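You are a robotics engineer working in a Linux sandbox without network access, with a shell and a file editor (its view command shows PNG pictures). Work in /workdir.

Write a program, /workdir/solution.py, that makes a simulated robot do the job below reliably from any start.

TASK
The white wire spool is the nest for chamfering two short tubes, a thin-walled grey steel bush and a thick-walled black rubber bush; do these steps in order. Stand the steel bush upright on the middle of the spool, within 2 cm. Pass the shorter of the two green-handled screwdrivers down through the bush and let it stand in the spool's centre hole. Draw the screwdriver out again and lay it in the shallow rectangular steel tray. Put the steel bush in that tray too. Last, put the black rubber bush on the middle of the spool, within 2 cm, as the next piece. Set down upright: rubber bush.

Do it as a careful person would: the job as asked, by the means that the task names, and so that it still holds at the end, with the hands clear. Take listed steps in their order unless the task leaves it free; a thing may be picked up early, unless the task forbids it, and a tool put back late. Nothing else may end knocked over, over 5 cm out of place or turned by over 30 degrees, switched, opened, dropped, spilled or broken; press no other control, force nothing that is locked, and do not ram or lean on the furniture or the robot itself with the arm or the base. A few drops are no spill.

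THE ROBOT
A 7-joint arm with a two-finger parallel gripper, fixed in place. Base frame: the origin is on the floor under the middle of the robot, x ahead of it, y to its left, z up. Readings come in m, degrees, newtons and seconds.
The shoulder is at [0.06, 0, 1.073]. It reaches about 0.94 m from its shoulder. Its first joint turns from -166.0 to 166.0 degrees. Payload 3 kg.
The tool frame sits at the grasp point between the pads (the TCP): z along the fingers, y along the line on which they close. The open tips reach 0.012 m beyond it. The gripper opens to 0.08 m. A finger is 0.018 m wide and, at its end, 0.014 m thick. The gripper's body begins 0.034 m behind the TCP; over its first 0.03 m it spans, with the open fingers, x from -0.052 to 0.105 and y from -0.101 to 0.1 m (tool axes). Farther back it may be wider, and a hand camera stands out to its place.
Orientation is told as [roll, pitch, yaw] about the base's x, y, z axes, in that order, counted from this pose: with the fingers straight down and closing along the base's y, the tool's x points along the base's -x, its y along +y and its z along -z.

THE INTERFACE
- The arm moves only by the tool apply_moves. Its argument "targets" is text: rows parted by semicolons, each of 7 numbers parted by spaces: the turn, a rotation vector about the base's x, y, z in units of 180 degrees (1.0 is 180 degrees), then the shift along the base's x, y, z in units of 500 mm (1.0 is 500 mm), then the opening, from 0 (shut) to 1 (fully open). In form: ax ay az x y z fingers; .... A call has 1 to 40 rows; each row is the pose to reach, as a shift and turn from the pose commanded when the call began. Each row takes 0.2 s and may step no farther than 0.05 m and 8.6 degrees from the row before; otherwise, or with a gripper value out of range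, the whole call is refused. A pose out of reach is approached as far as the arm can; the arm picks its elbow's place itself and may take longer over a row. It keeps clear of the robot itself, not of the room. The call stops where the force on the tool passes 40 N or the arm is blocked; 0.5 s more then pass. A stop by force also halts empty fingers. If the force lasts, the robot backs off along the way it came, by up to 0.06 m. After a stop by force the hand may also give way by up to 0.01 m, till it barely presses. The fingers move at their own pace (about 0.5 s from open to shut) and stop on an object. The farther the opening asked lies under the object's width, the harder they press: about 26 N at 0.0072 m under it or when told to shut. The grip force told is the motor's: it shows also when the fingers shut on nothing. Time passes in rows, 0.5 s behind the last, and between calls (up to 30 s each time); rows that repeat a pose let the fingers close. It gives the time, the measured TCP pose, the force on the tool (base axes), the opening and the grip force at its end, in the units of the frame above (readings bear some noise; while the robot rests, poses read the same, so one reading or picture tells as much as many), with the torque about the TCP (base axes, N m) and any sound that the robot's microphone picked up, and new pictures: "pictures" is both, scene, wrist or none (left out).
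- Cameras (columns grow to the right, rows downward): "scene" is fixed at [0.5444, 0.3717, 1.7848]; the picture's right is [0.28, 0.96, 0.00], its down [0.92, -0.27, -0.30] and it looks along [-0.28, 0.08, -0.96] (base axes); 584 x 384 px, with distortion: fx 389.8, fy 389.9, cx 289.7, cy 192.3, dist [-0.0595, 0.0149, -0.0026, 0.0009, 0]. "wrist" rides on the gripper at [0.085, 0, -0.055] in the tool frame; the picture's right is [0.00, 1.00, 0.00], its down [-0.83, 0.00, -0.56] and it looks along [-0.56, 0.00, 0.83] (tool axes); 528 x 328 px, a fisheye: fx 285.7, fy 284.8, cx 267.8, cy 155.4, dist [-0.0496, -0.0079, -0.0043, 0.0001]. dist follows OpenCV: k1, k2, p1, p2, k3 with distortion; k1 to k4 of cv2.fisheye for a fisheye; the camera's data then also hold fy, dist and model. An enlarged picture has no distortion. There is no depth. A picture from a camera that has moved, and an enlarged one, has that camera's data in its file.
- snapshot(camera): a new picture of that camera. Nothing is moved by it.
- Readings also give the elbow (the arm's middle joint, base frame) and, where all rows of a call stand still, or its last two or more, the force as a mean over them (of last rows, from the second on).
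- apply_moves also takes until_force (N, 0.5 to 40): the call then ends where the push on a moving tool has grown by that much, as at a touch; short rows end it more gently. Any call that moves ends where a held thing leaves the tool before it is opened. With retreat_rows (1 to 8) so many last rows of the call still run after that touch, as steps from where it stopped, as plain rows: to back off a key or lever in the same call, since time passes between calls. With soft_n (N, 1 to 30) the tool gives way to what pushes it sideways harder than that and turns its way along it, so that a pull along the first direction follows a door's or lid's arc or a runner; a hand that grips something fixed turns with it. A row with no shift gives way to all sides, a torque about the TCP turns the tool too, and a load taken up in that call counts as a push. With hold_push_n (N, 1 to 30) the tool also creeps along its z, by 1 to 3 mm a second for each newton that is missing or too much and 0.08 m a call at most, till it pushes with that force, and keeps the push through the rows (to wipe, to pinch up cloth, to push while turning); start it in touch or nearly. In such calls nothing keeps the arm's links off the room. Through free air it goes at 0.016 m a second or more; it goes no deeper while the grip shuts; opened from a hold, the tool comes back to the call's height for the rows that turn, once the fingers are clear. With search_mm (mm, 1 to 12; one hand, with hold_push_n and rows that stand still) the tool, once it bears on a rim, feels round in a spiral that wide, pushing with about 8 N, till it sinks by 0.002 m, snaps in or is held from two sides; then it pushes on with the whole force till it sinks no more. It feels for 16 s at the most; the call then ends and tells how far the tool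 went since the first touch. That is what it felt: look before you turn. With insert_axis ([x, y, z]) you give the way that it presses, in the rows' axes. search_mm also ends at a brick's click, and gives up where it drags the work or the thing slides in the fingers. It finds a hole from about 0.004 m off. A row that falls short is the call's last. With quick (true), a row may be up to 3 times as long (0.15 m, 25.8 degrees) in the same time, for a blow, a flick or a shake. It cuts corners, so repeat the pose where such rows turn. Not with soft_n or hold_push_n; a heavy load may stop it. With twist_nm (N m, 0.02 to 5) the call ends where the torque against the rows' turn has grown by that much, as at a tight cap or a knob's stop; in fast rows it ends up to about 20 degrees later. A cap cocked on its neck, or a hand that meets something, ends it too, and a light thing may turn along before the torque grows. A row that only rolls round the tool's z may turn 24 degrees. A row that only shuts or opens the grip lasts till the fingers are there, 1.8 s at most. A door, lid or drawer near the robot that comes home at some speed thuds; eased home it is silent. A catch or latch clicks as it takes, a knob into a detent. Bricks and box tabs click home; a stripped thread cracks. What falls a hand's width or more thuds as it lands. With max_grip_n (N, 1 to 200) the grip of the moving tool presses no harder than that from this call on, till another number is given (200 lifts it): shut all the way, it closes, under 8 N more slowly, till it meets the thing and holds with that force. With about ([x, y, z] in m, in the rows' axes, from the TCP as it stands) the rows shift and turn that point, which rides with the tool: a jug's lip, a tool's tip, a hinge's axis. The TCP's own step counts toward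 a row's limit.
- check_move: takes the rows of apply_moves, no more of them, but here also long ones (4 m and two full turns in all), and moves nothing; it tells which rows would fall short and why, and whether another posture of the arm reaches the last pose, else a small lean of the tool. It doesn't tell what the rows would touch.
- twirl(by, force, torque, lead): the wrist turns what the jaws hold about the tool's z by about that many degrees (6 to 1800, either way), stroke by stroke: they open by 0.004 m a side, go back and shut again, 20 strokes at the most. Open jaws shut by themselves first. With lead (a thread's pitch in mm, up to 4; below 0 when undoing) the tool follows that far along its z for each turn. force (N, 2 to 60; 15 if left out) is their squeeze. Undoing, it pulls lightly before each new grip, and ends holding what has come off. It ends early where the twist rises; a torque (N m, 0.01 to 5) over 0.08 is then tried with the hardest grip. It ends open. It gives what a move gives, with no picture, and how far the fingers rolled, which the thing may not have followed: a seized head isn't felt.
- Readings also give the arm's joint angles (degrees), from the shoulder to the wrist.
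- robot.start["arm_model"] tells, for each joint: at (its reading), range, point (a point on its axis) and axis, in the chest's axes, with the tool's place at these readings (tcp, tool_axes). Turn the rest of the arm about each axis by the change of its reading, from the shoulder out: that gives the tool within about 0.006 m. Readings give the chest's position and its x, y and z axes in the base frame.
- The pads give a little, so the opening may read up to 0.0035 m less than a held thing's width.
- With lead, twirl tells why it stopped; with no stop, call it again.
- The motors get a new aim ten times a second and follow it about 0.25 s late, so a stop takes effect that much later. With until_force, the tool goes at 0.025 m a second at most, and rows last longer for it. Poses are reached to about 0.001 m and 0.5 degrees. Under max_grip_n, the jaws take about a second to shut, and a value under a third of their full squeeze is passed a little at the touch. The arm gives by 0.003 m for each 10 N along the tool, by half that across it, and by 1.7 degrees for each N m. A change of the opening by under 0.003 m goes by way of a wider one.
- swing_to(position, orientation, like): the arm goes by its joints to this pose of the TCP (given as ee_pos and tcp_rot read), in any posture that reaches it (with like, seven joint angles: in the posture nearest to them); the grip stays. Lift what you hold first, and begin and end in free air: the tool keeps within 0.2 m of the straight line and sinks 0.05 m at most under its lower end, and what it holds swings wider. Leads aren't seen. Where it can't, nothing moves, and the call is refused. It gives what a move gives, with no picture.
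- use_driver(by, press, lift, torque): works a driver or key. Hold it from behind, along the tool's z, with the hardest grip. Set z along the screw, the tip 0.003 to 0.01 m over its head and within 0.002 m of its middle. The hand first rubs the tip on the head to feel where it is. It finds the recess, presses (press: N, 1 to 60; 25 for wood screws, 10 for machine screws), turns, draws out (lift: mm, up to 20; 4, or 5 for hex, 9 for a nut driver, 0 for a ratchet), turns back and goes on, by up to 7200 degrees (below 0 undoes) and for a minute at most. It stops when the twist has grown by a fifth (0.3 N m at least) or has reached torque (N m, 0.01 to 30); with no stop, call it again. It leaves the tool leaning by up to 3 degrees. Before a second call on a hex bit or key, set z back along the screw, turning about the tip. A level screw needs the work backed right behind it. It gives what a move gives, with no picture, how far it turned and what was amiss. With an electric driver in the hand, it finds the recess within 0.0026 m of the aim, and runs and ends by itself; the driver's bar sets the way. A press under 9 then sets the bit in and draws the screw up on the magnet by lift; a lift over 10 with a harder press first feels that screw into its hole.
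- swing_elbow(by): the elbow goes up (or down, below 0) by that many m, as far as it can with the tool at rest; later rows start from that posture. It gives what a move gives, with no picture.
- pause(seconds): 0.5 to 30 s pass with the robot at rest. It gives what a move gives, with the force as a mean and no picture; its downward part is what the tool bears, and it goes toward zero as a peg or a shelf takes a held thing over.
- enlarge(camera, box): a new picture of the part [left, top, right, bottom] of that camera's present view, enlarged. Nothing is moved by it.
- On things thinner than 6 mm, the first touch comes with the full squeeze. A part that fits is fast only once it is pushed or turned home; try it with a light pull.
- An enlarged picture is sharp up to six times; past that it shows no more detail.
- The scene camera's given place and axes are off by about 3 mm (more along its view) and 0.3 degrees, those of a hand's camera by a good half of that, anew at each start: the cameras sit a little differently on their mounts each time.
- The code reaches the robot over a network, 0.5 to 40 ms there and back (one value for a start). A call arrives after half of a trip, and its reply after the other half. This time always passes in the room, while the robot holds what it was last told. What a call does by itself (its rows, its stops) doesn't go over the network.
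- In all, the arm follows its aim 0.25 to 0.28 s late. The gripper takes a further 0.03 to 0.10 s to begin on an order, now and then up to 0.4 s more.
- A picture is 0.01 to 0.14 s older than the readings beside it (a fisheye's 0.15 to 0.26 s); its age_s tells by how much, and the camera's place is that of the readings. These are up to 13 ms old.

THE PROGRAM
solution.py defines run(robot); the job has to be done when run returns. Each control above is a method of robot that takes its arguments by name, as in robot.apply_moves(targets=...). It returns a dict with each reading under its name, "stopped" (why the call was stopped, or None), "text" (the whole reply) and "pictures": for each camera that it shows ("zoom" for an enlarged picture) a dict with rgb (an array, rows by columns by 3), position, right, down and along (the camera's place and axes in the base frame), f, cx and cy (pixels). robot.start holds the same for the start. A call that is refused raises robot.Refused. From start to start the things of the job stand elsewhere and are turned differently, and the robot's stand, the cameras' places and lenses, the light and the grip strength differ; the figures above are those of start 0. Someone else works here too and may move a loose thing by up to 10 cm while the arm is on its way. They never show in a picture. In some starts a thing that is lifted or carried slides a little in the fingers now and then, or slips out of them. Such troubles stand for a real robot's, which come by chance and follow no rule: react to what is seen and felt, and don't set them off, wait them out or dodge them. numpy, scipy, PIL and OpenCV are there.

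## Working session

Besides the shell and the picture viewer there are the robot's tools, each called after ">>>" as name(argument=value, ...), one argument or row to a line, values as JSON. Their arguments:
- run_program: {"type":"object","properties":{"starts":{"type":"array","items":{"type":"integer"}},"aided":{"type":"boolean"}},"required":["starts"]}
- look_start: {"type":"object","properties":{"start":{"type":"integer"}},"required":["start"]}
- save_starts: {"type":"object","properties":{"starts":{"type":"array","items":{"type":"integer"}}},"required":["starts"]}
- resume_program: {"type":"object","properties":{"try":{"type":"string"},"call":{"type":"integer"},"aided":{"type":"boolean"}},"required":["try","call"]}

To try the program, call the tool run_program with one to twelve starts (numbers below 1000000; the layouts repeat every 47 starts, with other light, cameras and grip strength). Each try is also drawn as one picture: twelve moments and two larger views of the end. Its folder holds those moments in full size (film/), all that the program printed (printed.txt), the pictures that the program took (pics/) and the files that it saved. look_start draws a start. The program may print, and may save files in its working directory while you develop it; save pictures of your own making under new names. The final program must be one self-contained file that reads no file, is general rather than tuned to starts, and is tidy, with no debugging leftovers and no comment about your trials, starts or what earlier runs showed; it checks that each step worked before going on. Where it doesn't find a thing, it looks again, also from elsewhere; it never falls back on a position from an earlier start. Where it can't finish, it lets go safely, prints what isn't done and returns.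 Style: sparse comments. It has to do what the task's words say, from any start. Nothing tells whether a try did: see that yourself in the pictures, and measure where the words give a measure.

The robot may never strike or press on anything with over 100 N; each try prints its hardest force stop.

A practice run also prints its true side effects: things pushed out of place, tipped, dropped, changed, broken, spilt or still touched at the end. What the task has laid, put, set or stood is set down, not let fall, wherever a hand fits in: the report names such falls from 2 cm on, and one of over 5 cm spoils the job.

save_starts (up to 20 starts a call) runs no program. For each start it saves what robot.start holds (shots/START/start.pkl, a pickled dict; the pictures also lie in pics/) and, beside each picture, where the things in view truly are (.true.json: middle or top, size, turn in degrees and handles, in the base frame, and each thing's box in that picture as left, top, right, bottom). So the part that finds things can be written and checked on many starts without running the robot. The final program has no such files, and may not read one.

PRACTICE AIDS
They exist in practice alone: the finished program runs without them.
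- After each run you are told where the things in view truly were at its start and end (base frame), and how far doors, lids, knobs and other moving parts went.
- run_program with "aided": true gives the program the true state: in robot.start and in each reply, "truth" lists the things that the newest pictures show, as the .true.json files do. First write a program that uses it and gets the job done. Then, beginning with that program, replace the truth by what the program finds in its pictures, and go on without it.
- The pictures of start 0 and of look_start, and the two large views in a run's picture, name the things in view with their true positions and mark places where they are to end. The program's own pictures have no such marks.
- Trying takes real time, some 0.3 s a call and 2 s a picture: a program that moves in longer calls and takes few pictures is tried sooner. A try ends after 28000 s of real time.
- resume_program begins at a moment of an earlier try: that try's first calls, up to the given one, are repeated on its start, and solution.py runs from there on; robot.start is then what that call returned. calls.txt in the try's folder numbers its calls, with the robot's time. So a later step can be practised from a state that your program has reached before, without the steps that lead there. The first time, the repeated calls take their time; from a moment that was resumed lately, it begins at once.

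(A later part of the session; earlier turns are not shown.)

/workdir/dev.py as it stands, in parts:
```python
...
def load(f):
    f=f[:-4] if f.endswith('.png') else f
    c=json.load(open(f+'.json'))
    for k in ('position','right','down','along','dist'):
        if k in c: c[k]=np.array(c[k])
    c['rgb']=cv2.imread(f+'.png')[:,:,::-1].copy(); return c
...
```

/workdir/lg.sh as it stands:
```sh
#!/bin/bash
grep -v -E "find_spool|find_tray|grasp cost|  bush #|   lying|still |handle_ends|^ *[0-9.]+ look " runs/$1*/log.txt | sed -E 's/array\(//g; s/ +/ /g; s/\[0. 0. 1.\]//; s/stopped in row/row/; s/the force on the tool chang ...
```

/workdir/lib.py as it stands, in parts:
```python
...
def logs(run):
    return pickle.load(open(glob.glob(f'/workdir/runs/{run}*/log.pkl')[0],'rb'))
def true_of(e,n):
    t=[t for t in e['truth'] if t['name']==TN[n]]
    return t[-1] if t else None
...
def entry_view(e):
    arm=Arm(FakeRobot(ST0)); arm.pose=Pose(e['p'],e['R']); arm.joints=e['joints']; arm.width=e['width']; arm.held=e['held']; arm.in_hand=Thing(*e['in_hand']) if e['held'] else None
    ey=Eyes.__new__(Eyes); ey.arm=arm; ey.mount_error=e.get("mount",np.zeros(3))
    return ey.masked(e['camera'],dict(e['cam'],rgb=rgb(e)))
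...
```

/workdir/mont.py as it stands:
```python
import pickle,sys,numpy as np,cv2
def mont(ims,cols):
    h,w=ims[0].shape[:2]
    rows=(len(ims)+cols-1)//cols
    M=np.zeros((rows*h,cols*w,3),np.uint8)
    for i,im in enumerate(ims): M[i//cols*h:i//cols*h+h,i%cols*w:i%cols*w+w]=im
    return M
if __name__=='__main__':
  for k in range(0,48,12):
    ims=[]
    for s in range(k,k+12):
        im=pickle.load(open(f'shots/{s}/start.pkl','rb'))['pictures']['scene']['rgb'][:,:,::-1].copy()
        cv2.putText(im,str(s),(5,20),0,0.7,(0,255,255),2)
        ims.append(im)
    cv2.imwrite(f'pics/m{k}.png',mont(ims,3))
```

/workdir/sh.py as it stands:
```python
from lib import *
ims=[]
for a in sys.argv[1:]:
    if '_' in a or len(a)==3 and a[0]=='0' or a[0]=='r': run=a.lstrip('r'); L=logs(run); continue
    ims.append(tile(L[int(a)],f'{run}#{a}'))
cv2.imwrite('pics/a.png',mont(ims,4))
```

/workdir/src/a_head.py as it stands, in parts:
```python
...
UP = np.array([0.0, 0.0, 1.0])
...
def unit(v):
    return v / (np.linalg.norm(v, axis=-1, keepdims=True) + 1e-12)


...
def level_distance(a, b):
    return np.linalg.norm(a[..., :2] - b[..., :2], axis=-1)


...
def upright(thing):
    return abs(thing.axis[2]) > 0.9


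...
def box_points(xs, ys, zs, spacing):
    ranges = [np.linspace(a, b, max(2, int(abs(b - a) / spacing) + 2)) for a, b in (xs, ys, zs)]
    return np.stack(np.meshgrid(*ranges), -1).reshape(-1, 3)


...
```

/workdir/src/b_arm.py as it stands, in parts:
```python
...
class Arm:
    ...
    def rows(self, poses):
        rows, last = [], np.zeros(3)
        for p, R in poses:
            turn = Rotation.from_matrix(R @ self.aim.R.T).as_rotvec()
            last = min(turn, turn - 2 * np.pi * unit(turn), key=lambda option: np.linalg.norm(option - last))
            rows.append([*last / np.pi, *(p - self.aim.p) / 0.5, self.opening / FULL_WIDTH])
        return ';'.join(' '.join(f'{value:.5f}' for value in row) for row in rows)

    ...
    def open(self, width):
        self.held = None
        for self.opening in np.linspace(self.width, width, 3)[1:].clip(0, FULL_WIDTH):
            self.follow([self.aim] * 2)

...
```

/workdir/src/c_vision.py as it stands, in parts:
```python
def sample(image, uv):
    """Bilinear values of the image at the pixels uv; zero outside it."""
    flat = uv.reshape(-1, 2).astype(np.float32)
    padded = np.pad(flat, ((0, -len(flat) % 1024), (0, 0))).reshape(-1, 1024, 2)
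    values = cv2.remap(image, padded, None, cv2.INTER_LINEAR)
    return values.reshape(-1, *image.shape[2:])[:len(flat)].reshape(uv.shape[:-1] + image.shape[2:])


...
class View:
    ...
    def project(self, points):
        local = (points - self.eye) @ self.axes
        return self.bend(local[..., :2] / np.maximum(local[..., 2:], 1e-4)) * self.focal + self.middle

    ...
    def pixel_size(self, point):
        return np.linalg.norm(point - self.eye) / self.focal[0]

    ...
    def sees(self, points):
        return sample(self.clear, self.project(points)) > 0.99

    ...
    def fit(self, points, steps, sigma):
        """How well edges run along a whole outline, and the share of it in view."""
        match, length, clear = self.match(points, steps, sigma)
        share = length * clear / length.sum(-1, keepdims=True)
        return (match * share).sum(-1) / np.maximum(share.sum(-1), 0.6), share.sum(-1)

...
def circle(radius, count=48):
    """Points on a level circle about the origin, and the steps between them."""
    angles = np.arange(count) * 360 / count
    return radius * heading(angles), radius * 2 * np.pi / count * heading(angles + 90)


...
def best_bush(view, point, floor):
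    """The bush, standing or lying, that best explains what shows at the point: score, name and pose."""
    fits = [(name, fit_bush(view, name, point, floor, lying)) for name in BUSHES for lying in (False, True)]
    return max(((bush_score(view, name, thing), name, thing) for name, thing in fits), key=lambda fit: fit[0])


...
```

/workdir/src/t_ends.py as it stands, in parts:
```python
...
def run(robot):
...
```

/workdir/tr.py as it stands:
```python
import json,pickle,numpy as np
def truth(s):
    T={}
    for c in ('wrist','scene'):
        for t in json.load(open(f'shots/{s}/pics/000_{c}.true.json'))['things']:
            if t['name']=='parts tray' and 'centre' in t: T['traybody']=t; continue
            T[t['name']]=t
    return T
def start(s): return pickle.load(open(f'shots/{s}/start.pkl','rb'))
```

View /workdir/pics/a.png

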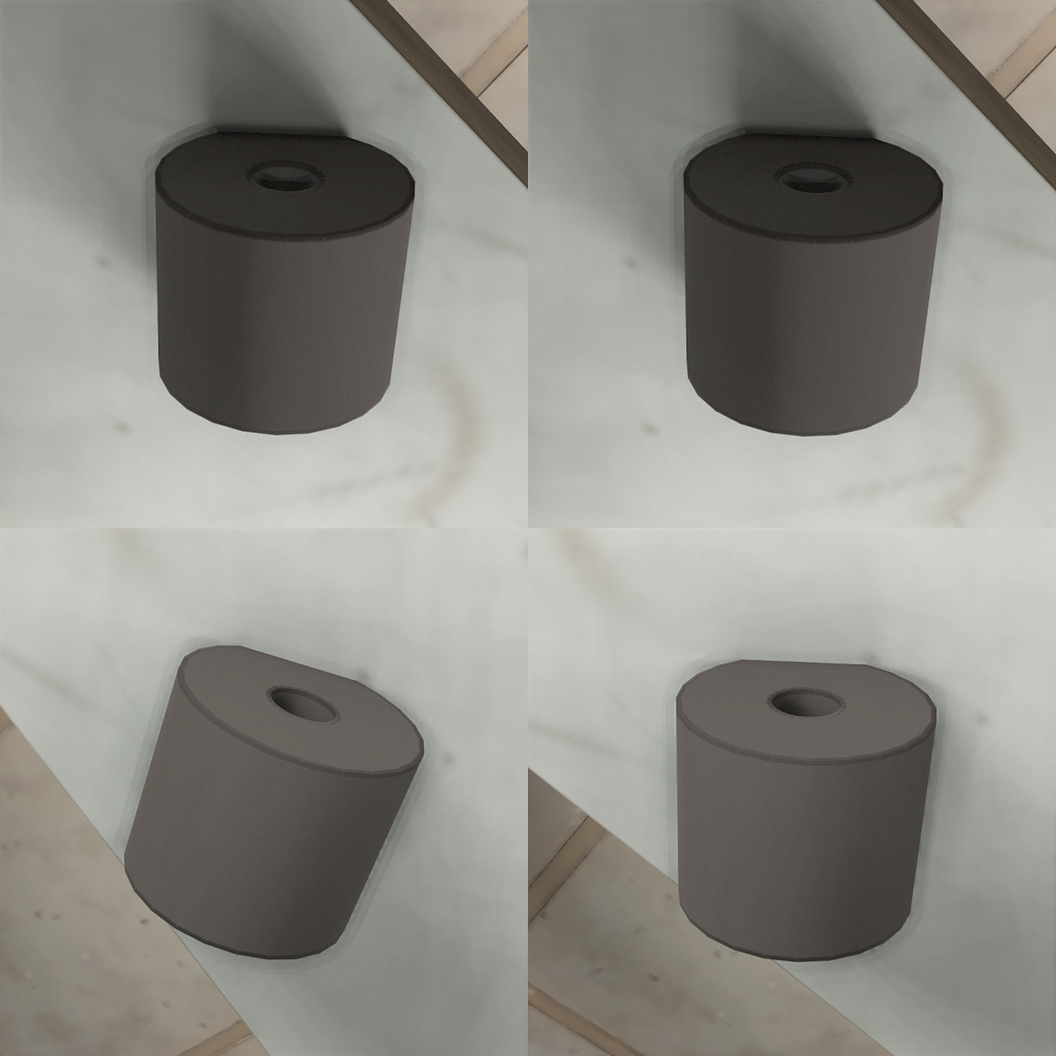

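```bash
cd /workdir && cat > t27.py <<'E'
from lib import *
from multiprocessing import Pool
def bore(view,thing,radii,sig=0.0002):
    axis=thing.axis*np.sign(thing.axis@(view.eye-thing.centre))
    u=unit(np.cross(axis,[.3,.5,.8])); frame=np.array([u,np.cross(axis,u),axis])
    shifts=box_points((-.001,.001),(-.001,.001),(.01,.01),.00025)[::2]
    out=[]
    for r in radii:
        ring,steps=circle(r,64)
        out.append(view.fit(thing.centre+(shifts[:,None]+ring)@frame,steps@frame,sig/view.pixel_size(thing.centre))[0].max())
    return np.array(out)
def one(run):
    L=pickle.load(open(run,'rb')); rows=[]
    for i,e in enumerate(L):
        t=true_of(e,'steel')
        if not t or e['held']=='steel': continue
        for p,f in e.get('spots',[])[:1]:
            if level_distance(p,np.array(t['centre']))>.02: continue
            v=entry_view(e); s,n,th=best_bush(v,p,f)
            if n!='steel' or s<.27: print('miss',run,i,n,s,t['tilt']); continue
            R=np.arange(.0124,.0146,.0001); b=bore(v,th,R)
            rows.append((run.split('/')[1],i,t['tilt'],e['camera'],round(v.pixel_size(th.centre)*1e3,2),round(s,2),round(R[b.argmax()]*1e3,1),round(b.max(),2),round(b[13:17].max()-b[4:8].max(),2)))
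    return rows
if __name__=='__main__':
    with Pool(2) as P: rows=sum(P.map(one,sorted(glob.glob('runs/012*/log.pkl')),1),[])
    for r in sorted(rows,key=lambda r:r[-1])[:48]: print(*r)
    print(len(rows),np.quantile([r[6] for r in rows if r[2]==0],[0,.1,.5,.9,1]))
E
OMP_NUM_THREADS=1 python t27.py
```

```text
012_start24 22 180 wrist 0.48 0.56 13.2 0.83 -0.32
012_start24 16 180 wrist 0.48 0.58 13.2 0.81 -0.26
012_start24 28 180 wrist 0.48 0.56 13.2 0.79 -0.26
012_start24 79 180 wrist 0.23 0.37 13.4 0.84 -0.17
012_start24 64 180 wrist 0.48 0.62 13.4 0.62 -0.08
012_start24 35 180 wrist 0.23 0.55 13.4 0.61 -0.07
012_start10 43 0 wrist 0.48 0.62 13.3 0.86 -0.06
012_start25 7 0 wrist 0.47 0.44 13.1 0.66 -0.05
012_start17 38 0 wrist 0.23 0.38 12.4 0.49 -0.04
012_start24 47 180 wrist 0.23 0.5 13.5 0.59 -0.04
012_start24 27 180 wrist 0.23 0.36 13.4 0.65 -0.02
012_start38 25 4 wrist 0.23 0.39 13.3 0.58 -0.02
012_start11 1 0 scene 0.52 0.48 13.4 0.48 -0.01
012_start24 12 180 wrist 0.23 0.41 13.4 0.78 0.0
012_start24 15 180 wrist 0.23 0.39 13.4 0.71 -0.0
012_start38 9 0 wrist 0.49 0.54 13.4 0.85 0.0
012_start45 31 0 wrist 0.47 0.57 14.3 0.66 -0.0
012_start24 37 180 wrist 0.25 0.46 13.5 0.69 0.01
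012_start24 18 180 wrist 0.24 0.38 13.4 0.74 0.02
012_start11 8 0 wrist 0.49 0.57 14.3 0.71 0.03
012_start24 21 180 wrist 0.23 0.37 13.5 0.72 0.03
012_start24 63 180 wrist 0.23 0.37 13.4 0.68 0.03
012_start45 8 0 wrist 0.48 0.64 14.4 0.69 0.03
012_start45 39 0 wrist 0.48 0.66 14.4 0.66 0.03
012_start24 10 180 wrist 0.23 0.43 13.5 0.73 0.04
012_start24 52 180 wrist 0.31 0.36 13.5 0.62 0.04
012_start11 30 0 wrist 0.45 0.52 13.7 0.73 0.05
012_start2 7 0 wrist 0.48 0.59 13.4 0.65 0.05
012_start24 24 180 wrist 0.23 0.38 13.4 0.71 0.05
012_start24 31 180 wrist 0.28 0.43 13.5 0.68 0.06
012_start24 33 180 wrist 0.23 0.4 13.4 0.67 0.06
012_start17 1 0 scene 0.84 0.63 14.6 0.62 0.08
012_start45 1 0 scene 0.67 0.69 13.8 0.63 0.09
012_start6 16 0 wrist 0.48 0.65 13.5 0.65 0.09
012_start24 69 180 wrist 0.23 0.37 13.5 0.76 0.1
012_start38 12 4 wrist 0.23 0.43 13.6 0.6 0.1
012_start6 3 0 scene 0.78 0.59 13.5 0.74 0.11
012_start11 7 0 wrist 0.23 0.61 13.6 0.55 0.12
012_start10 7 0 wrist 0.47 0.65 13.5 0.72 0.13
012_start10 46 0 wrist 0.23 0.52 13.8 0.75 0.15
012_start17 25 0 wrist 0.45 0.66 13.9 0.72 0.16
012_start2 32 0 wrist 0.23 0.72 13.8 0.78 0.16
012_start45 7 0 wrist 0.23 0.66 13.8 0.59 0.16
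012_start38 27 4 wrist 0.49 0.54 13.8 0.72 0.18
012_start6 8 0 wrist 0.23 0.58 13.7 0.59 0.18
012_start9 7 0 wrist 0.49 0.67 13.6 0.78 0.18
012_start6 33 0 wrist 0.48 0.74 13.6 0.74 0.19
012_start6 11 0 wrist 0.23 0.6 13.8 0.58 0.2
135 [12.4 13.6 13.8 13.9 14.6]
```

```bash
cd /workdir && cat > t28.py <<'E'
from lib import *
def polar(view,thing,R):
    axis=thing.axis*np.sign(thing.axis@(view.eye-thing.centre))
    u=unit(np.cross(axis,view.eye-thing.centre+1e-6)); frame=np.array([u,np.cross(axis,u),axis])
    return sample(view.rgb,view.project(thing.centre+.01*axis+(R[:,None,None]*circle(1,180)[0])@frame))
if __name__=='__main__':
  ims=[]
  for a in sys.argv[1:]:
    if '_' in a: run=a; L=logs(a); continue
    e=L[int(a)]; v=entry_view(e); s,n,th=best_bush(v,*e['spots'][0])
    P=polar(v,th,np.arange(.011,.019,.00005)); im=np.clip(255*(P[:,:,::-1]/255)**.6,0,255).astype(np.uint8); im=cv2.resize(im,(360,160))
    for r in (13,14,16): im[(r-11)*20,:12]=(0,0,255)
    cv2.putText(im,f"{run}#{a} t{true_of(e,'steel')['tilt']}",(15,14),0,.45,(0,255,255),1); ims.append(im)
  cv2.imwrite('pics/a.png',mont(ims,4))
E
python t28.py 012_start24 6 10 12 15 21 35 47 52 63 69 79 31 012_start17 6 38 012_start38 25 12 012_start11 7 012_start10 46 012_start2 32 012_start45 7 012_start6 8 11 012_start33 6 012_start9 6
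```

```text
(no output)
```

View /workdir/pics/a.png

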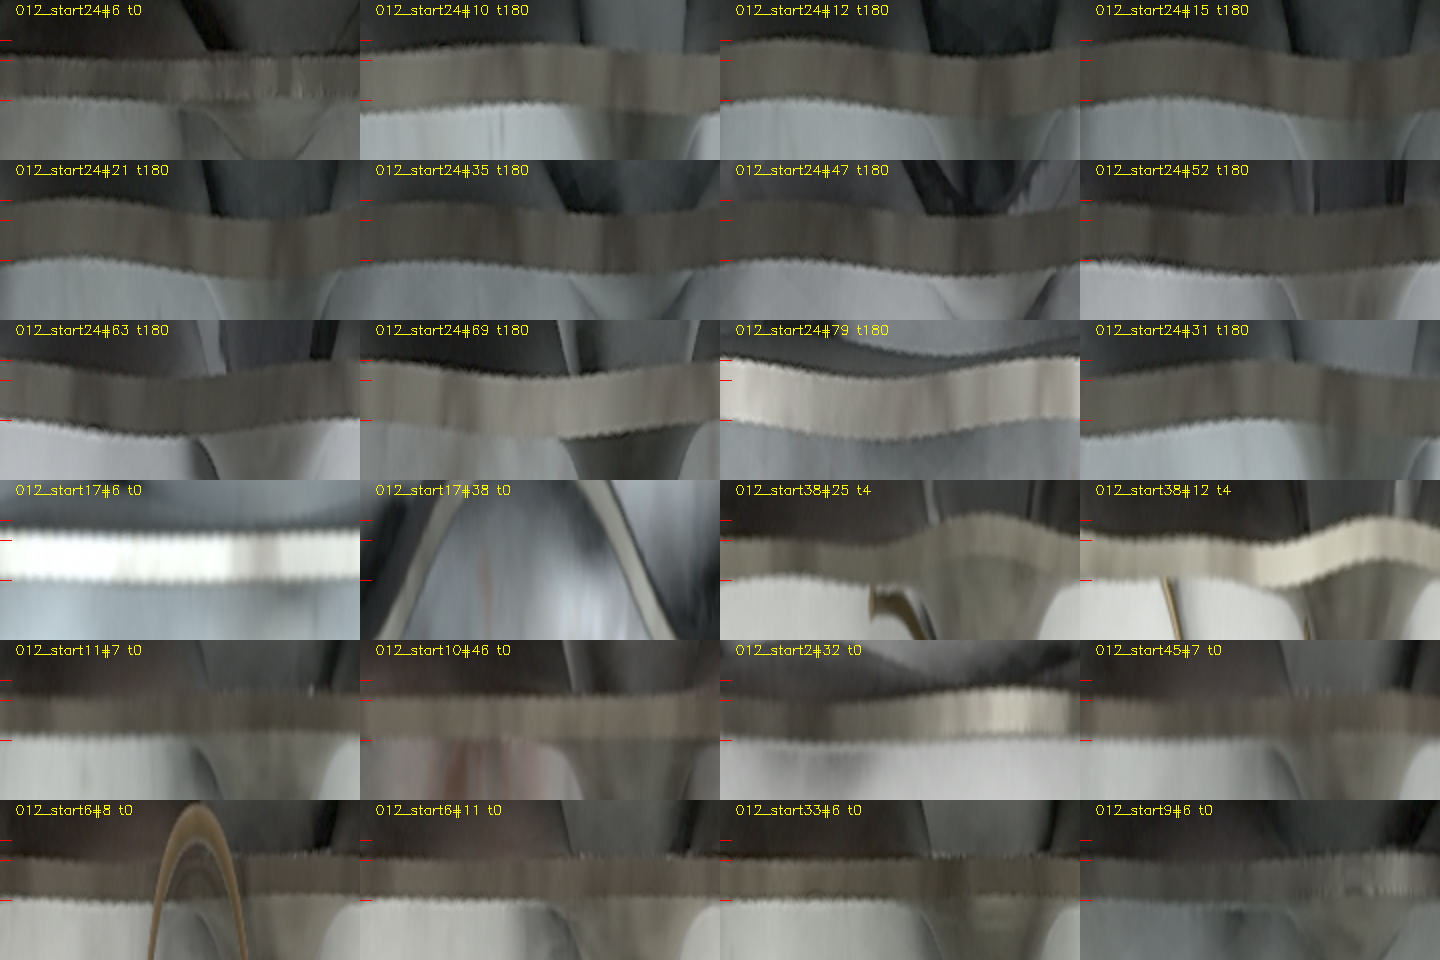

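```bash
cd /workdir && cat > t27.py <<'E'
from lib import *
from multiprocessing import Pool
RIM_TOP,RIM_FOOT=.00215,.003
def top_shows(view, thing):
    axis = thing.axis * np.sign(thing.axis @ (view.eye - thing.centre))
    step, radii = 0.00005, np.arange(0.0115, 0.0185, 0.00005)
    face = Rotation.align_vectors([axis], [UP])[0].apply(circle(1.0, 180)[0])
    points = thing.centre + 0.01 * axis + radii[:, None, None] * face
    rings = ndimage.gaussian_filter(sample(view.log, view.project(points)), (2, 1.5, 0), order=(1, 0, 0), mode='nearest')
    slope = np.linalg.norm(rings, axis=2) * view.sees(points)
    crest = slope * (slope == ndimage.maximum_filter1d(slope, 13, axis=0))
    edges = ndimage.gaussian_filter1d(np.tanh(crest / 0.02) ** 2, 2.5, axis=0)
    thin, thick = (np.sum(edges[round(w / step):] * edges[:-round(w / step)]) for w in (RIM_TOP, RIM_FOOT))
    return (thin - thick) / (thin + thick + 1.0),thin,thick
def one(run):
    L=pickle.load(open(run,'rb')); rows=[]
    for i,e in enumerate(L):
        t=true_of(e,'steel')
        if not t or e['held']=='steel': continue
        for p,f in e.get('spots',[])[:1]:
            if level_distance(p,np.array(t['centre']))>.02: continue
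            v=entry_view(e); s,n,th=best_bush(v,p,f)
            if n!='steel' or s<.27: print('miss',run,i,n,s,t['tilt']); continue
            rows.append((run.split('/')[1],i,t['tilt'],e['camera'],round(v.pixel_size(th.centre)*1e3,2),round(s,2),upright(th),*np.round(top_shows(v,th),2)))
    return rows
if __name__=='__main__':
    with Pool(2) as P: rows=sum(P.map(one,sorted(glob.glob('runs/0*/log.pkl')),1),[])
    rows=[r for r in rows if r[3]=='wrist']
    for r in sorted(rows,key=lambda r:r[-3])[:50]: print(*r)
    print(len(rows),np.quantile([r[-3] for r in rows if r[2]==0 and r[4]<.35],[0,.1,.5,.9,1]))
    print([r for r in rows if 20<r[2]<160])
E
OMP_NUM_THREADS=1 python t27.py
```

```text
012_start24 10 180 wrist 0.23 0.43 True -0.83 1.19 17.94
012_start24 22 180 wrist 0.48 0.56 True -0.78 0.68 9.17
012_start24 28 180 wrist 0.48 0.56 True -0.78 0.65 9.04
012_start24 31 180 wrist 0.28 0.43 True -0.77 1.65 15.79
012_start24 52 180 wrist 0.31 0.36 True -0.77 2.01 18.49
012_start24 16 180 wrist 0.48 0.58 True -0.76 0.82 9.03
012_start24 21 180 wrist 0.23 0.37 True -0.74 2.29 17.79
012_start24 33 180 wrist 0.23 0.4 True -0.73 2.53 18.55
012_start24 79 180 wrist 0.23 0.37 True -0.73 2.8 20.35
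012_start24 27 180 wrist 0.23 0.36 True -0.72 2.34 17.07
012_start24 63 180 wrist 0.23 0.37 True -0.72 2.61 18.63
012_start24 18 180 wrist 0.24 0.38 True -0.71 2.62 17.65
012_start24 24 180 wrist 0.23 0.38 True -0.71 2.6 17.55
012_start24 12 180 wrist 0.23 0.41 True -0.69 2.9 18.36
012_start24 15 180 wrist 0.23 0.39 True -0.68 2.93 17.65
012_start24 35 180 wrist 0.23 0.55 True -0.66 3.0 16.86
012_start24 69 180 wrist 0.23 0.37 True -0.64 3.36 17.24
012_start24 37 180 wrist 0.25 0.46 True -0.62 3.86 18.2
012_start24 64 180 wrist 0.48 0.62 True -0.62 2.37 11.72
010_start31 66 90 wrist 0.25 0.46 False -0.59 2.99 13.11
010_start31 67 90 wrist 0.23 0.45 False -0.56 3.66 14.04
010_start31 69 90 wrist 0.24 0.53 False -0.56 3.18 12.68
012_start24 47 180 wrist 0.23 0.5 True -0.55 4.72 17.4
010_start31 77 90 wrist 0.22 0.37 False -0.25 2.9 5.19
012_start17 38 0 wrist 0.23 0.38 True -0.1 7.27 9.01
010_start31 60 90 wrist 0.25 0.27 False -0.08 2.27 2.77
010_start17 152 0 wrist 0.24 0.31 True 0.05 6.55 5.84
012_start38 9 0 wrist 0.49 0.54 True 0.12 5.23 4.0
010_start6 47 0 wrist 0.31 0.53 True 0.25 18.85 11.17
011_start38 9 0 wrist 0.48 0.48 True 0.28 5.84 3.08
010_start31 131 90 wrist 0.23 0.59 False 0.29 12.94 6.83
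012_start17 28 0 wrist 0.23 0.51 True 0.31 20.81 10.84
010_start17 4 0 wrist 0.24 0.79 True 0.32 16.16 8.09
010_start6 64 0 wrist 0.23 0.57 True 0.32 18.46 9.33
010_start6 20 0 wrist 0.24 0.38 True 0.33 27.59 13.64
010_start6 36 0 wrist 0.31 0.58 True 0.33 16.21 7.86
010_start31 83 90 wrist 0.23 0.58 False 0.34 13.71 6.55
010_start31 92 90 wrist 0.23 0.57 False 0.34 13.7 6.43
010_start31 95 90 wrist 0.23 0.58 False 0.34 14.45 6.8
010_start31 134 90 wrist 0.23 0.57 False 0.34 13.09 6.24
010_start31 89 90 wrist 0.23 0.58 False 0.35 13.5 6.22
010_start31 101 90 wrist 0.23 0.57 False 0.35 13.32 6.1
011_start30 58 0 wrist 0.23 0.42 True 0.35 21.34 10.13
011_start31 9 0 wrist 0.25 0.56 True 0.35 15.23 7.07
010_start31 80 90 wrist 0.22 0.55 False 0.36 13.01 5.85
010_start31 104 90 wrist 0.23 0.58 False 0.36 12.52 5.56
010_start31 128 90 wrist 0.23 0.56 False 0.36 13.34 6.02
012_start17 6 0 wrist 0.23 0.74 True 0.36 15.89 7.15
010_start31 98 90 wrist 0.23 0.58 False 0.37 13.76 6.1
010_start31 119 90 wrist 0.23 0.58 False 0.37 13.32 5.87
272 [-0.1   0.41  0.56  0.69  0.76]
[('010_start31', 60, 90, 'wrist', np.float64(0.25), np.float64(0.27), np.False_, np.float32(-0.08), np.float32(2.27), np.float32(2.77)), ('010_start31', 66, 90, 'wrist', np.float64(0.25), np.float64(0.46), np.False_, np.float32(-0.59), np.float32(2.99), np.float32(13.11)), ('010_start31', 67, 90, 'wrist', np.float64(0.23), np.float64(0.45), np.False_, np.float32(-0.56), np.float32(3.66), np.float32(14.04)), ('010_start31', 69, 90, 'wrist', np.float64(0.24), np.float64(0.53), np.False_, np.float32(-0.56), np.float32(3.18), np.float32(12.68)), ('010_start31', 77, 90, 'wrist', np.float64(0.22), np.float64(0.37), np.False_, np.float32(-0.25), np.float32(2.9), np.float32(5.19)), ('010_start31', 80, 90, 'wrist', np.float64(0.22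), np.float64(0.55), np.False_, np.float32(0.36), np.float32(13.01), np.float32(5.85)), ('010_start31', 83, 90, 'wrist', np.float64(0.23), np.float64(0.58), np.False_, np.float32(0.34), np.float32(13.71), np.float32(6.55)), ('010_start31', 86, 90, 'wrist', np.float64(0.23), np.float64(0.58), np.False_, np.float32(0.41), np.float32(13.24), np.float32(5.23)), ('010_start31', 89, 90, 'wrist', np.float64(0.23), np.float64(0.58), np.False_, np.float32(0.35), np.float32(13.5), np.float32(6.22)), ('010_start31', 92, 90, 'wrist', np.float64(0.23), np.float64(0.57), np.False_, np.float32(0.34), np.float32(13.7), np.float32(6.43)), ('010_start31', 95, 90, 'wrist', np.float64(0.23), np.float64(0.58), np.False_, np.float32(0.34), np.float32(14.45), np.float32(6.8)), ('010_start31', 98, 90, 'wrist', np.float64(0.23), np.float64(0.58), np.False_, np.float32(0.37), np.float32(13.76), np.float32(6.1)), ('010_start31', 101, 90, 'wrist', np.float64(0.23), np.float64(0.57), np.False_, np.float32(0.35), np.float32(13.32), np.float32(6.1)), ('010_start31', 104, 90, 'wrist', np.float64(0.23), np.float64(0.58), np.False_, np.float32(0.36), np.float32(12.52), np.float32(5.56)), ('010_start31', 107, 90, 'wrist', np.float64(0.23), np.float64(0.58), np.False_, np.float32(0.42), np.float32(14.39), np.float32(5.58)), ('010_start31', 110, 90, 'wrist', np.float64(0.23), np.float64(0.58), np.False_, np.float32(0.4), np.float32(13.88), np.float32(5.62)), ('010_start31', 113, 90, 'wrist', np.float64(0.23), np.float64(0.57), np.False_, np.float32(0.42), np.float32(13.96), np.float32(5.34)), ('010_start31', 116, 90, 'wrist', np.float64(0.23), np.float64(0.57), np.False_, np.float32(0.42), np.float32(13.71), np.float32(5.34)), ('010_start31', 119, 90, 'wrist', np.float64(0.23), np.float64(0.58), np.False_,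 np.float32(0.37), np.float32(13.32), np.float32(5.87)), ('010_start31', 122, 90, 'wrist', np.float64(0.23), np.float64(0.58), np.False_, np.float32(0.44), np.float32(14.5), np.float32(5.32)), ('010_start31', 125, 90, 'wrist', np.float64(0.23), np.float64(0.6), np.False_, np.float32(0.42), np.float32(14.22), np.float32(5.58)), ('010_start31', 128, 90, 'wrist', np.float64(0.23), np.float64(0.56), np.False_, np.float32(0.36), np.float32(13.34), np.float32(6.02)), ('010_start31', 131, 90, 'wrist', np.float64(0.23), np.float64(0.59), np.False_, np.float32(0.29), np.float32(12.94), np.float32(6.83)), ('010_start31', 134, 90, 'wrist', np.float64(0.23), np.float64(0.57), np.False_, np.float32(0.34), np.float32(13.09), np.float32(6.24)), ('010_start31', 137, 90, 'wrist', np.float64(0.23), np.float64(0.58), np.False_, np.float32(0.4), np.float32(13.81), np.float32(5.66)), ('010_start31', 140, 90, 'wrist', np.float64(0.23), np.float64(0.57), np.False_, np.float32(0.39), np.float32(13.85), np.float32(5.8))]
```

```bash
cd /workdir && ./lg.sh 012_start38 | cut -c1-140 | sed -n 9,32p; for s in 9 10 2 45; do echo "== $s"; ./lg.sh 012_start$s | grep -E "inhand driver|lower True|recover|grip 0.01|put on_bench|stand_driver" | cut -c1-150; done; python sh.py r012_start38 6 7 8 9 10 11 12 24 25 28 33 34
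```

```text
 26.0 find spool #5 True [0.414 0.313 0.815] [1.2 0.2] tilt 0 [0.76, 0.815]
 26.0 mount [0.414 0.313] [-0.538 -0.291 1.866] [[0.414, 0.312]), [0.414, 0.312]), [0.414, 0.313])]
 26.0 pick steel on_spool (55s)
 29.6 find steel #7 True [0.269 0.429 0.77 ]  [ 1. -0.2 0. ] tilt 0 [0.76, 0.78]
 29.6 wire #7 115
 33.2 wire #8 140
 39.9 find steel #9 True [0.269 0.429 0.77 ]  [ 1.4 -0. 0. ] tilt 0 [0.76, 0.78]
 44.4 lower False 0.1 mm above end
 45.9 grip 0.0320 [-0.096 0. 5.1 ] [ 0. 0. -1.]
 47.6 put on_spool spool (109s)
 50.6 inhand steel #10 w 0.0320 [-0.096 0. 5.1 ] ang -90.0 toolerr ([ 1.339, 0.077, -0.4 ]), 'tilt', 0, [0.864, 0.884])
 50.6 find spool #10 True [0.414 0.312 0.815] [ 1. -1.1] tilt 0 [0.76, 0.815]
 55.7 STOP row 9: force [0.4146, 0.3125, 0.8316] [-0.2, 0.5, 1.7] 0.032
 55.7 lower True 13.5 mm above end
 55.7 let_go (141s)
 62.0 find spool #11 True [0.414 0.312 0.815] [ 1.5 -1. ] tilt 0 [0.76, 0.815]
 62.0 find steel #12 True [0.414 0.314 0.825]  [ 0.6 -0.2 -1. ] tilt 4 [0.815, 0.837]
 62.0 pick driver in_hole (158s)
 69.4 find driver #13 True [0.306 0.56 0.77 ] [-0.803 -0.596 0. ] [ 0.3 -1. 0. ] tilt 0 [0.76, 0.78]
 71.7 find driver #14 True [0.306 0.56 0.77 ] [-0.801 -0.598 0. ] [ 0.5 -1. 0. ] tilt 0 [0.76, 0.78]
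 76.9 lower False 0.3 mm above end
 78.4 grip 0.0193 [-4.538 -0. 6.216] [ 0.818 -0. 0.575]
 80.2 stand_driver (187s)
 90.5 collar 46.9
== 9
 39.6 recover the steel bush slipped out of the fingers (91s)
 77.6 lower True 12.1 mm above end
 99.8 grip 0.0190 [-3.938 -0. 6.276] [ 0.821 -0. 0.571]
 101.5 stand_driver (227s)
 108.8 inhand driver #19 w 0.0190 [-3.938 -0. 6.276] ang 34.8 toolerr ([-1.127, -0.35 , -1.009]), 'tilt', 91, [0.858, 0.981])
 119.6 lower True 30.2 mm above end
 123.1 recover the screwdriver did not go through the bush into the hole (273s)
 128.2 stand_driver (288s)
 132.1 inhand driver #22 w 0.0190 [-3.938 -0. 6.276] ang 34.8 toolerr ([-0.815, 0.594, -0.052]), 'tilt', 90, [0.859, 0.982])
 139.7 lower True 67.2 mm above end
 142.0 recover the screwdriver did not go through the bush into the hole (322s)
 146.8 stand_driver (338s)
 151.0 inhand driver #25 w 0.0190 [-1.393 -0. 8.045] ang 34.8 toolerr ([-0.836, 0.365, -1.072]), 'tilt', 90, [0.856, 0.979])
 157.0 lower True 65.6 mm above end
 159.3 recover the screwdriver did not go through the bush into the hole (370s)
 160.9 put on_bench None (374s)
 165.5 inhand driver #26 w 0.0190 [-1.393 -0. 8.045] ang 34.8 toolerr ([ 0.336, 0.091, -3.295]), 'tilt', 2, [0.804, 0.83])
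 173.2 lower True 12.6 mm above end
 197.5 grip 0.0194 [-3.765 -0. 5.456] [ 0.766 -0. 0.643]
 199.3 stand_driver (455s)
 204.8 inhand driver #32 w 0.0194 [-3.765 -0. 5.456] ang 40.0 toolerr ([-0.993, -0.572, -0.683]), 'tilt', 90, [0.86, 0.982])
 217.3 lower True 12.6 mm above end
 249.3 grip 0.0191 [2.666 0. 7.197] [-0.938 0. 0.346]
 253.5 inhand driver #38 w 0.0191 [2.666 0. 7.197] ang 159.8 toolerr ([-0.396, 0.278, -1.143]), 'tilt', 94, [0.859, 0.983])
 260.3 inhand driver #39 w 0.0191 [2.666 0. 7.197] ang 159.8 toolerr ([ 0.197, -0.172, -1.882]), 'tilt', 133, [0.808, 0.836])
 268.8 lower True 13.4 mm above end
 312.0 lower True 11.9 mm above end
 345.6 lower True 11.5 mm above end
== 10
 46.2 lower True 12.3 mm above end
 74.2 grip 0.0188 [-3.227 -0. 6.487] [-0.94 -0. -0.34]
 75.9 put on_bench None (178s)
 79.7 recover the short screwdriver slipped out of the fingers (185s)
 109.5 grip 0.0192 [-6.666 -0. 11.243] [0.906 0. 0.424]
 111.2 stand_driver (240s)
 123.4 inhand driver #18 w 0.0187 [-6.666 -0. 11.243] ang 25.1 toolerr ([ 1.666, 0.959, -0.495]), 'tilt', 91, [0.861, 0.984])
 134.4 lower True 27.9 mm above end
 138.2 recover the screwdriver did not go through the bush into the hole (292s)
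 149.0 stand_driver (322s)
 158.7 inhand driver #21 w 0.0187 [-6.666 -0. 11.243] ang 25.1 toolerr ([ 1.787, 0.157, -0.743]), 'tilt', 91, [0.861, 0.984])
 167.1 lower True 66.2 mm above end
 169.4 recover the screwdriver did not go through the bush into the hole (370s)
 180.7 stand_driver (398s)
 190.7 inhand driver #24 w 0.0186 [-6.666 -0. 11.243] ang 25.1 toolerr ([ 0.707, 0.491, -1.268]), 'tilt', 91, [0.859, 0.982])
 199.5 lower True 65.3 mm above end
 201.9 recover the screwdriver did not go through the bush into the hole (442s)
 203.4 put on_bench None (445s)
 207.7 inhand driver #25 w 0.0186 [-6.666 -0. 11.243] ang 25.1 toolerr ([ 1.098, 0.302, -4.778]), 'tilt', 5, [0.799, 0.83])
 216.0 lower True 13.4 mm above end
 241.5 grip 0.0190 [-5.739 0. 5.894] [ 0.768 -0. 0.64 ]
 243.2 stand_driver (521s)
 249.7 inhand driver #31 w 0.0190 [-3.127 0. 8.07 ] ang 39.8 toolerr ([ 0.63 , 0.359, -0.44 ]), 'tilt', 90, [0.857, 0.98])
 262.3 lower True 10.9 mm above end
 294.7 grip 0.0192 [-3.596 -0. 5.994] [ 0.914 -0. 0.407]
 298.8 inhand driver #37 w 0.0191 [ 6.635 -0. 10.55 ] ang 24.0 toolerr ([-0.471, 0.159, 0.113]), 'tilt', 92, [0.847, 0.971])
 305.4 inhand driver #38 w 0.0191 [ 6.635 -0. 10.55 ] ang 24.0 toolerr ([0.111, 0.531, 0.485]), 'tilt', 90, [0.814, 0.836])
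 314.6 lower True 11.1 mm above end
 353.1 lower True 12.4 mm above end
 387.2 lower True 11.9 mm above end
== 2
runs/012_start2/log.txt: 46.7 lower True 12.1 mm above end
runs/012_start2/log.txt: 77.9 grip 0.0189 [ 2.913 -0. 7.031] [ 0.94 0. -0.34]
runs/012_start2/log.txt: 79.6 put on_bench None (175s)
runs/012_start2/log.txt: 84.3 inhand driver #13 w 0.0189 [11.47 0. 3.933] ang -19.9 toolerr ([ 8.534, 0.4 , -3.162]), 'tilt', 0, [0.809, 0.83])
runs/012_start2/log.txt: 91.1 lower True 12.1 mm above end
runs/012_start2/log.txt: 111.8 grip 0.0192 [-4.821 -0. 6.265] [ 0.767 -0. 0.641]
runs/012_start2/log.txt: 113.5 stand_driver (247s)
runs/012_start2/log.txt: 120.3 inhand driver #17 w 0.0192 [-4.821 -0. 6.265] ang 39.9 toolerr ([-0.121, 0.31 , -0.787]), 'tilt', 90, [0.86, 0.982])
runs/012_start2/log.txt: 133.1 lower True 29.8 mm above end
runs/012_start2/log.txt: 136.6 recover the screwdriver did not go through the bush into the hole (306s)
runs/012_start2/log.txt: 146.9 stand_driver (338s)
runs/012_start2/log.txt: 156.6 inhand driver #20 w 0.0192 [-4.821 -0. 6.265] ang 39.9 toolerr ([-0.215, 0.281, -0.212]), 'tilt', 90, [0.858, 0.981])
runs/012_start2/log.txt: 162.2 lower True 66.9 mm above end
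runs/012_start2/log.txt: 164.5 recover the screwdriver did not go through the bush into the hole (379s)
runs/012_start2/log.txt: 170.9 stand_driver (398s)
runs/012_start2/log.txt: 176.0 inhand driver #23 w 0.0192 [-4.821 -0. 6.265] ang 39.9 toolerr ([-0.197, -0.077, -0.858]), 'tilt', 90, [0.86, 0.982])
runs/012_start2/log.txt: 183.7 lower True 65.4 mm above end
runs/012_start2/log.txt: 186.1 recover the screwdriver did not go through the bush into the hole (432s)
runs/012_start2/log.txt: 187.6 put on_bench None (436s)
runs/012_start2/log.txt: 197.9 inhand driver #24 w 0.0192 [-2.673 -0. 8.061] ang 39.9 toolerr ([ 1.175, -0.353, -1.365]), 'tilt', 1, [0.807, 0.829])
runs/012_start2/log.txt: 204.4 lower True 12.7 mm above end
runs/012_start2/log.txt: 227.2 grip 0.0192 [-4.774 0. 5.914] [0.774 0. 0.633]
runs/012_start2/log.txt: 228.9 recover the short screwdriver slipped out of the fingers (516s)
runs/012_start2/log.txt: 248.6 grip 0.0189 [-4.898 0. 6.07 ] [0.765 0. 0.644]
runs/012_start2/log.txt: 250.3 stand_driver (555s)
runs/012_start2/log.txt: 262.6 inhand driver #35 w 0.0189 [-4.898 0. 6.07 ] ang 40.1 toolerr ([-0.391, -0.283, -1.717]), 'tilt', 91, [0.858, 0.981])
runs/012_start2/log.txt: 274.1 lower True 13.1 mm above end
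runs/012_start2/log.txt: 311.2 inhand driver #41 w 0.0201 [-3.464 -0. 6.958] ang 28.9 toolerr ([ 0.447, 1.149, -0.171]), 'tilt', 93, [0.859, 0.983])
runs/012_start2/log.txt: 323.9 inhand driver #42 w 0.0201 [-3.464 -0. 6.958] ang 28.9 toolerr ([-0.67 , 0.835, -1.16 ]), 'tilt', 32, [0.81, 0.837])
runs/012_start2/log.txt: 329.7 lower True 12.4 mm above end
runs/012_start2/log.txt: 369.9 lower True 12.8 mm above end
runs/012_start2/log.txt: 405.9 lower True 11.1 mm above end
runs/012_start24/log.txt: 46.4 recover the steel bush slipped out of the fingers (100s)
runs/012_start24/log.txt: 77.5 recover the steel bush slipped out of the fingers (176s)
runs/012_start24/log.txt: 102.9 recover the steel bush slipped out of the fingers (225s)
runs/012_start24/log.txt: 131.7 recover the steel bush slipped out of the fingers (284s)
runs/012_start24/log.txt: 156.4 recover the steel bush slipped out of the fingers (346s)
runs/012_start24/log.txt: 185.6 lower True 11.8 mm above end
runs/012_start24/log.txt: 205.8 grip 0.0192 [-5.214 -0. 5.415] [ 0.765 -0. 0.644]
runs/012_start24/log.txt: 207.6 stand_driver (463s)
runs/012_start24/log.txt: 214.9 inhand driver #50 w 0.0192 [-3.301 -0. 7.025] ang 40.1 toolerr ([ 1.796, -0.311, -1.363]), 'tilt', 92, [0.857, 0.981])
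runs/012_start24/log.txt: 224.6 lower True 31.6 mm above end
runs/012_start24/log.txt: 228.1 recover the screwdriver did not go through the bush into the hole (509s)
runs/012_start24/log.txt: 233.5 stand_driver (525s)
runs/012_start24/log.txt: 238.2 inhand driver #53 w 0.0192 [-1.16 -0. 8.829] ang 40.1 toolerr ([ 1.455, -0.536, -0.779]), 'tilt', 91, [0.858, 0.981])
runs/012_start24/log.txt: 249.9 lower True 11.2 mm above end
runs/012_start24/log.txt: 281.8 grip 0.0198 [-2.999 -0. 6.083] [ 0.912 -0. 0.41 ]
runs/012_start24/log.txt: 285.9 inhand driver #59 w 0.0198 [-2.999 -0. 6.083] ang 24.2 toolerr ([-0.288, 0.226, -1.251]), 'tilt', 83, [0.858, 0.982])
runs/012_start24/log.txt: 292.6 inhand driver #60 w 0.0187 [-2.999 -0. 6.083] ang 24.2 toolerr ([ 0.377, -0.683, -1.919]), 'tilt', 11, [0.804, 0.841])
runs/012_start24/log.txt: 297.7 lower True 19.9 mm above end
runs/012_start24/log.txt: 338.9 lower True 11.8 mm above end
runs/012_start24/log.txt: 370.5 lower True 12.1 mm above end
runs/012_start25/log.txt: 48.0 lower True 13.8 mm above end
runs/012_start25/log.txt: 84.4 lower True 7.8 mm above end
runs/012_start25/log.txt: 115.9 grip 0.0189 [-5.228 -0. 5.378] [-0.705 -0. -0.71 ]
runs/012_start25/log.txt: 117.6 put on_bench None (249s)
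runs/012_start25/log.txt: 121.3 inhand driver #14 w 0.0189 [-5.228 -0. 5.378] ang -134.8 toolerr ([ 0.659, 0.599, -0.327]), 'tilt', 0, [0.809, 0.829])
runs/012_start25/log.txt: 127.8 lower True 12.0 mm above end
runs/012_start25/log.txt: 156.1 grip 0.0189 [-4.894 -0. 5.945] [0.765 0. 0.644]
runs/012_start25/log.txt: 157.9 stand_driver (333s)
runs/012_start25/log.txt: 164.7 inhand driver #18 w 0.0189 [-4.894 -0. 5.945] ang 40.1 toolerr ([ 0.44 , -0.003, -0.683]), 'tilt', 90, [0.859, 0.982])
runs/012_start25/log.txt: 177.3 lower True 12.3 mm above end
runs/012_start25/log.txt: 213.7 grip 0.0199 [-3.696 0. 6.042] [ 0.874 -0. 0.486]
runs/012_start25/log.txt: 217.8 inhand driver #24 w 0.0199 [-3.696 0. 6.042] ang 29.1 toolerr ([-0.514, 0.224, -0.309]), 'tilt', 92, [0.86, 0.983])
runs/012_start25/log.txt: 228.8 inhand driver #25 w 0.0193 [-3.696 0. 6.042] ang 29.1 toolerr ([-0.104, -0.581, 0.285]), 'tilt', 7, [0.814, 0.836])
runs/012_start25/log.txt: 235.6 lower True 11.6 mm above end
runs/012_start25/log.txt: 268.2 lower True 11.2 mm above end
runs/012_start25/log.txt: 300.0 lower True 13.1 mm above end
== 45
 50.8 lower True 12.1 mm above end
 82.7 lower True 7.9 mm above end
 102.1 grip 0.0195 [-4.755 0. 6.455] [0.765 0. 0.644]
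 103.9 stand_driver (222s)
 117.1 inhand driver #17 w 0.0195 [-4.755 0. 6.455] ang 40.1 toolerr ([ 1.325, -0.556, -4.097]), 'tilt', 94, [0.859, 0.983])
 127.9 lower True 30.8 mm above end
 131.4 recover the screwdriver did not go through the bush into the hole (287s)
 136.9 stand_driver (307s)
 141.3 inhand driver #20 w 0.0195 [-4.755 0. 6.455] ang 40.1 toolerr ([ 1.077, 0.128, -4.517]), 'tilt', 93, [0.857, 0.981])
 153.6 lower True 13.4 mm above end
 182.9 grip 0.0194 [-1.852 0. 6.841] [ 0.933 -0. 0.359]
 187.0 inhand driver #26 w 0.0194 [-1.852 0. 6.841] ang 21.0 toolerr ([-0.151, 0.279, -1.908]), 'tilt', 87, [0.858, 0.982])
 191.7 inhand driver #27 w 0.0191 [-1.852 0. 6.841] ang 21.0 toolerr ([ 1.809, -0.282, -7.021]), 'tilt', 5, [0.803, 0.832])
 198.7 lower True 15.6 mm above end
 221.9 recover the steel bush slipped out of the fingers (482s)
 257.9 lower True 12.4 mm above end
 287.8 lower True 11.9 mm above end
```

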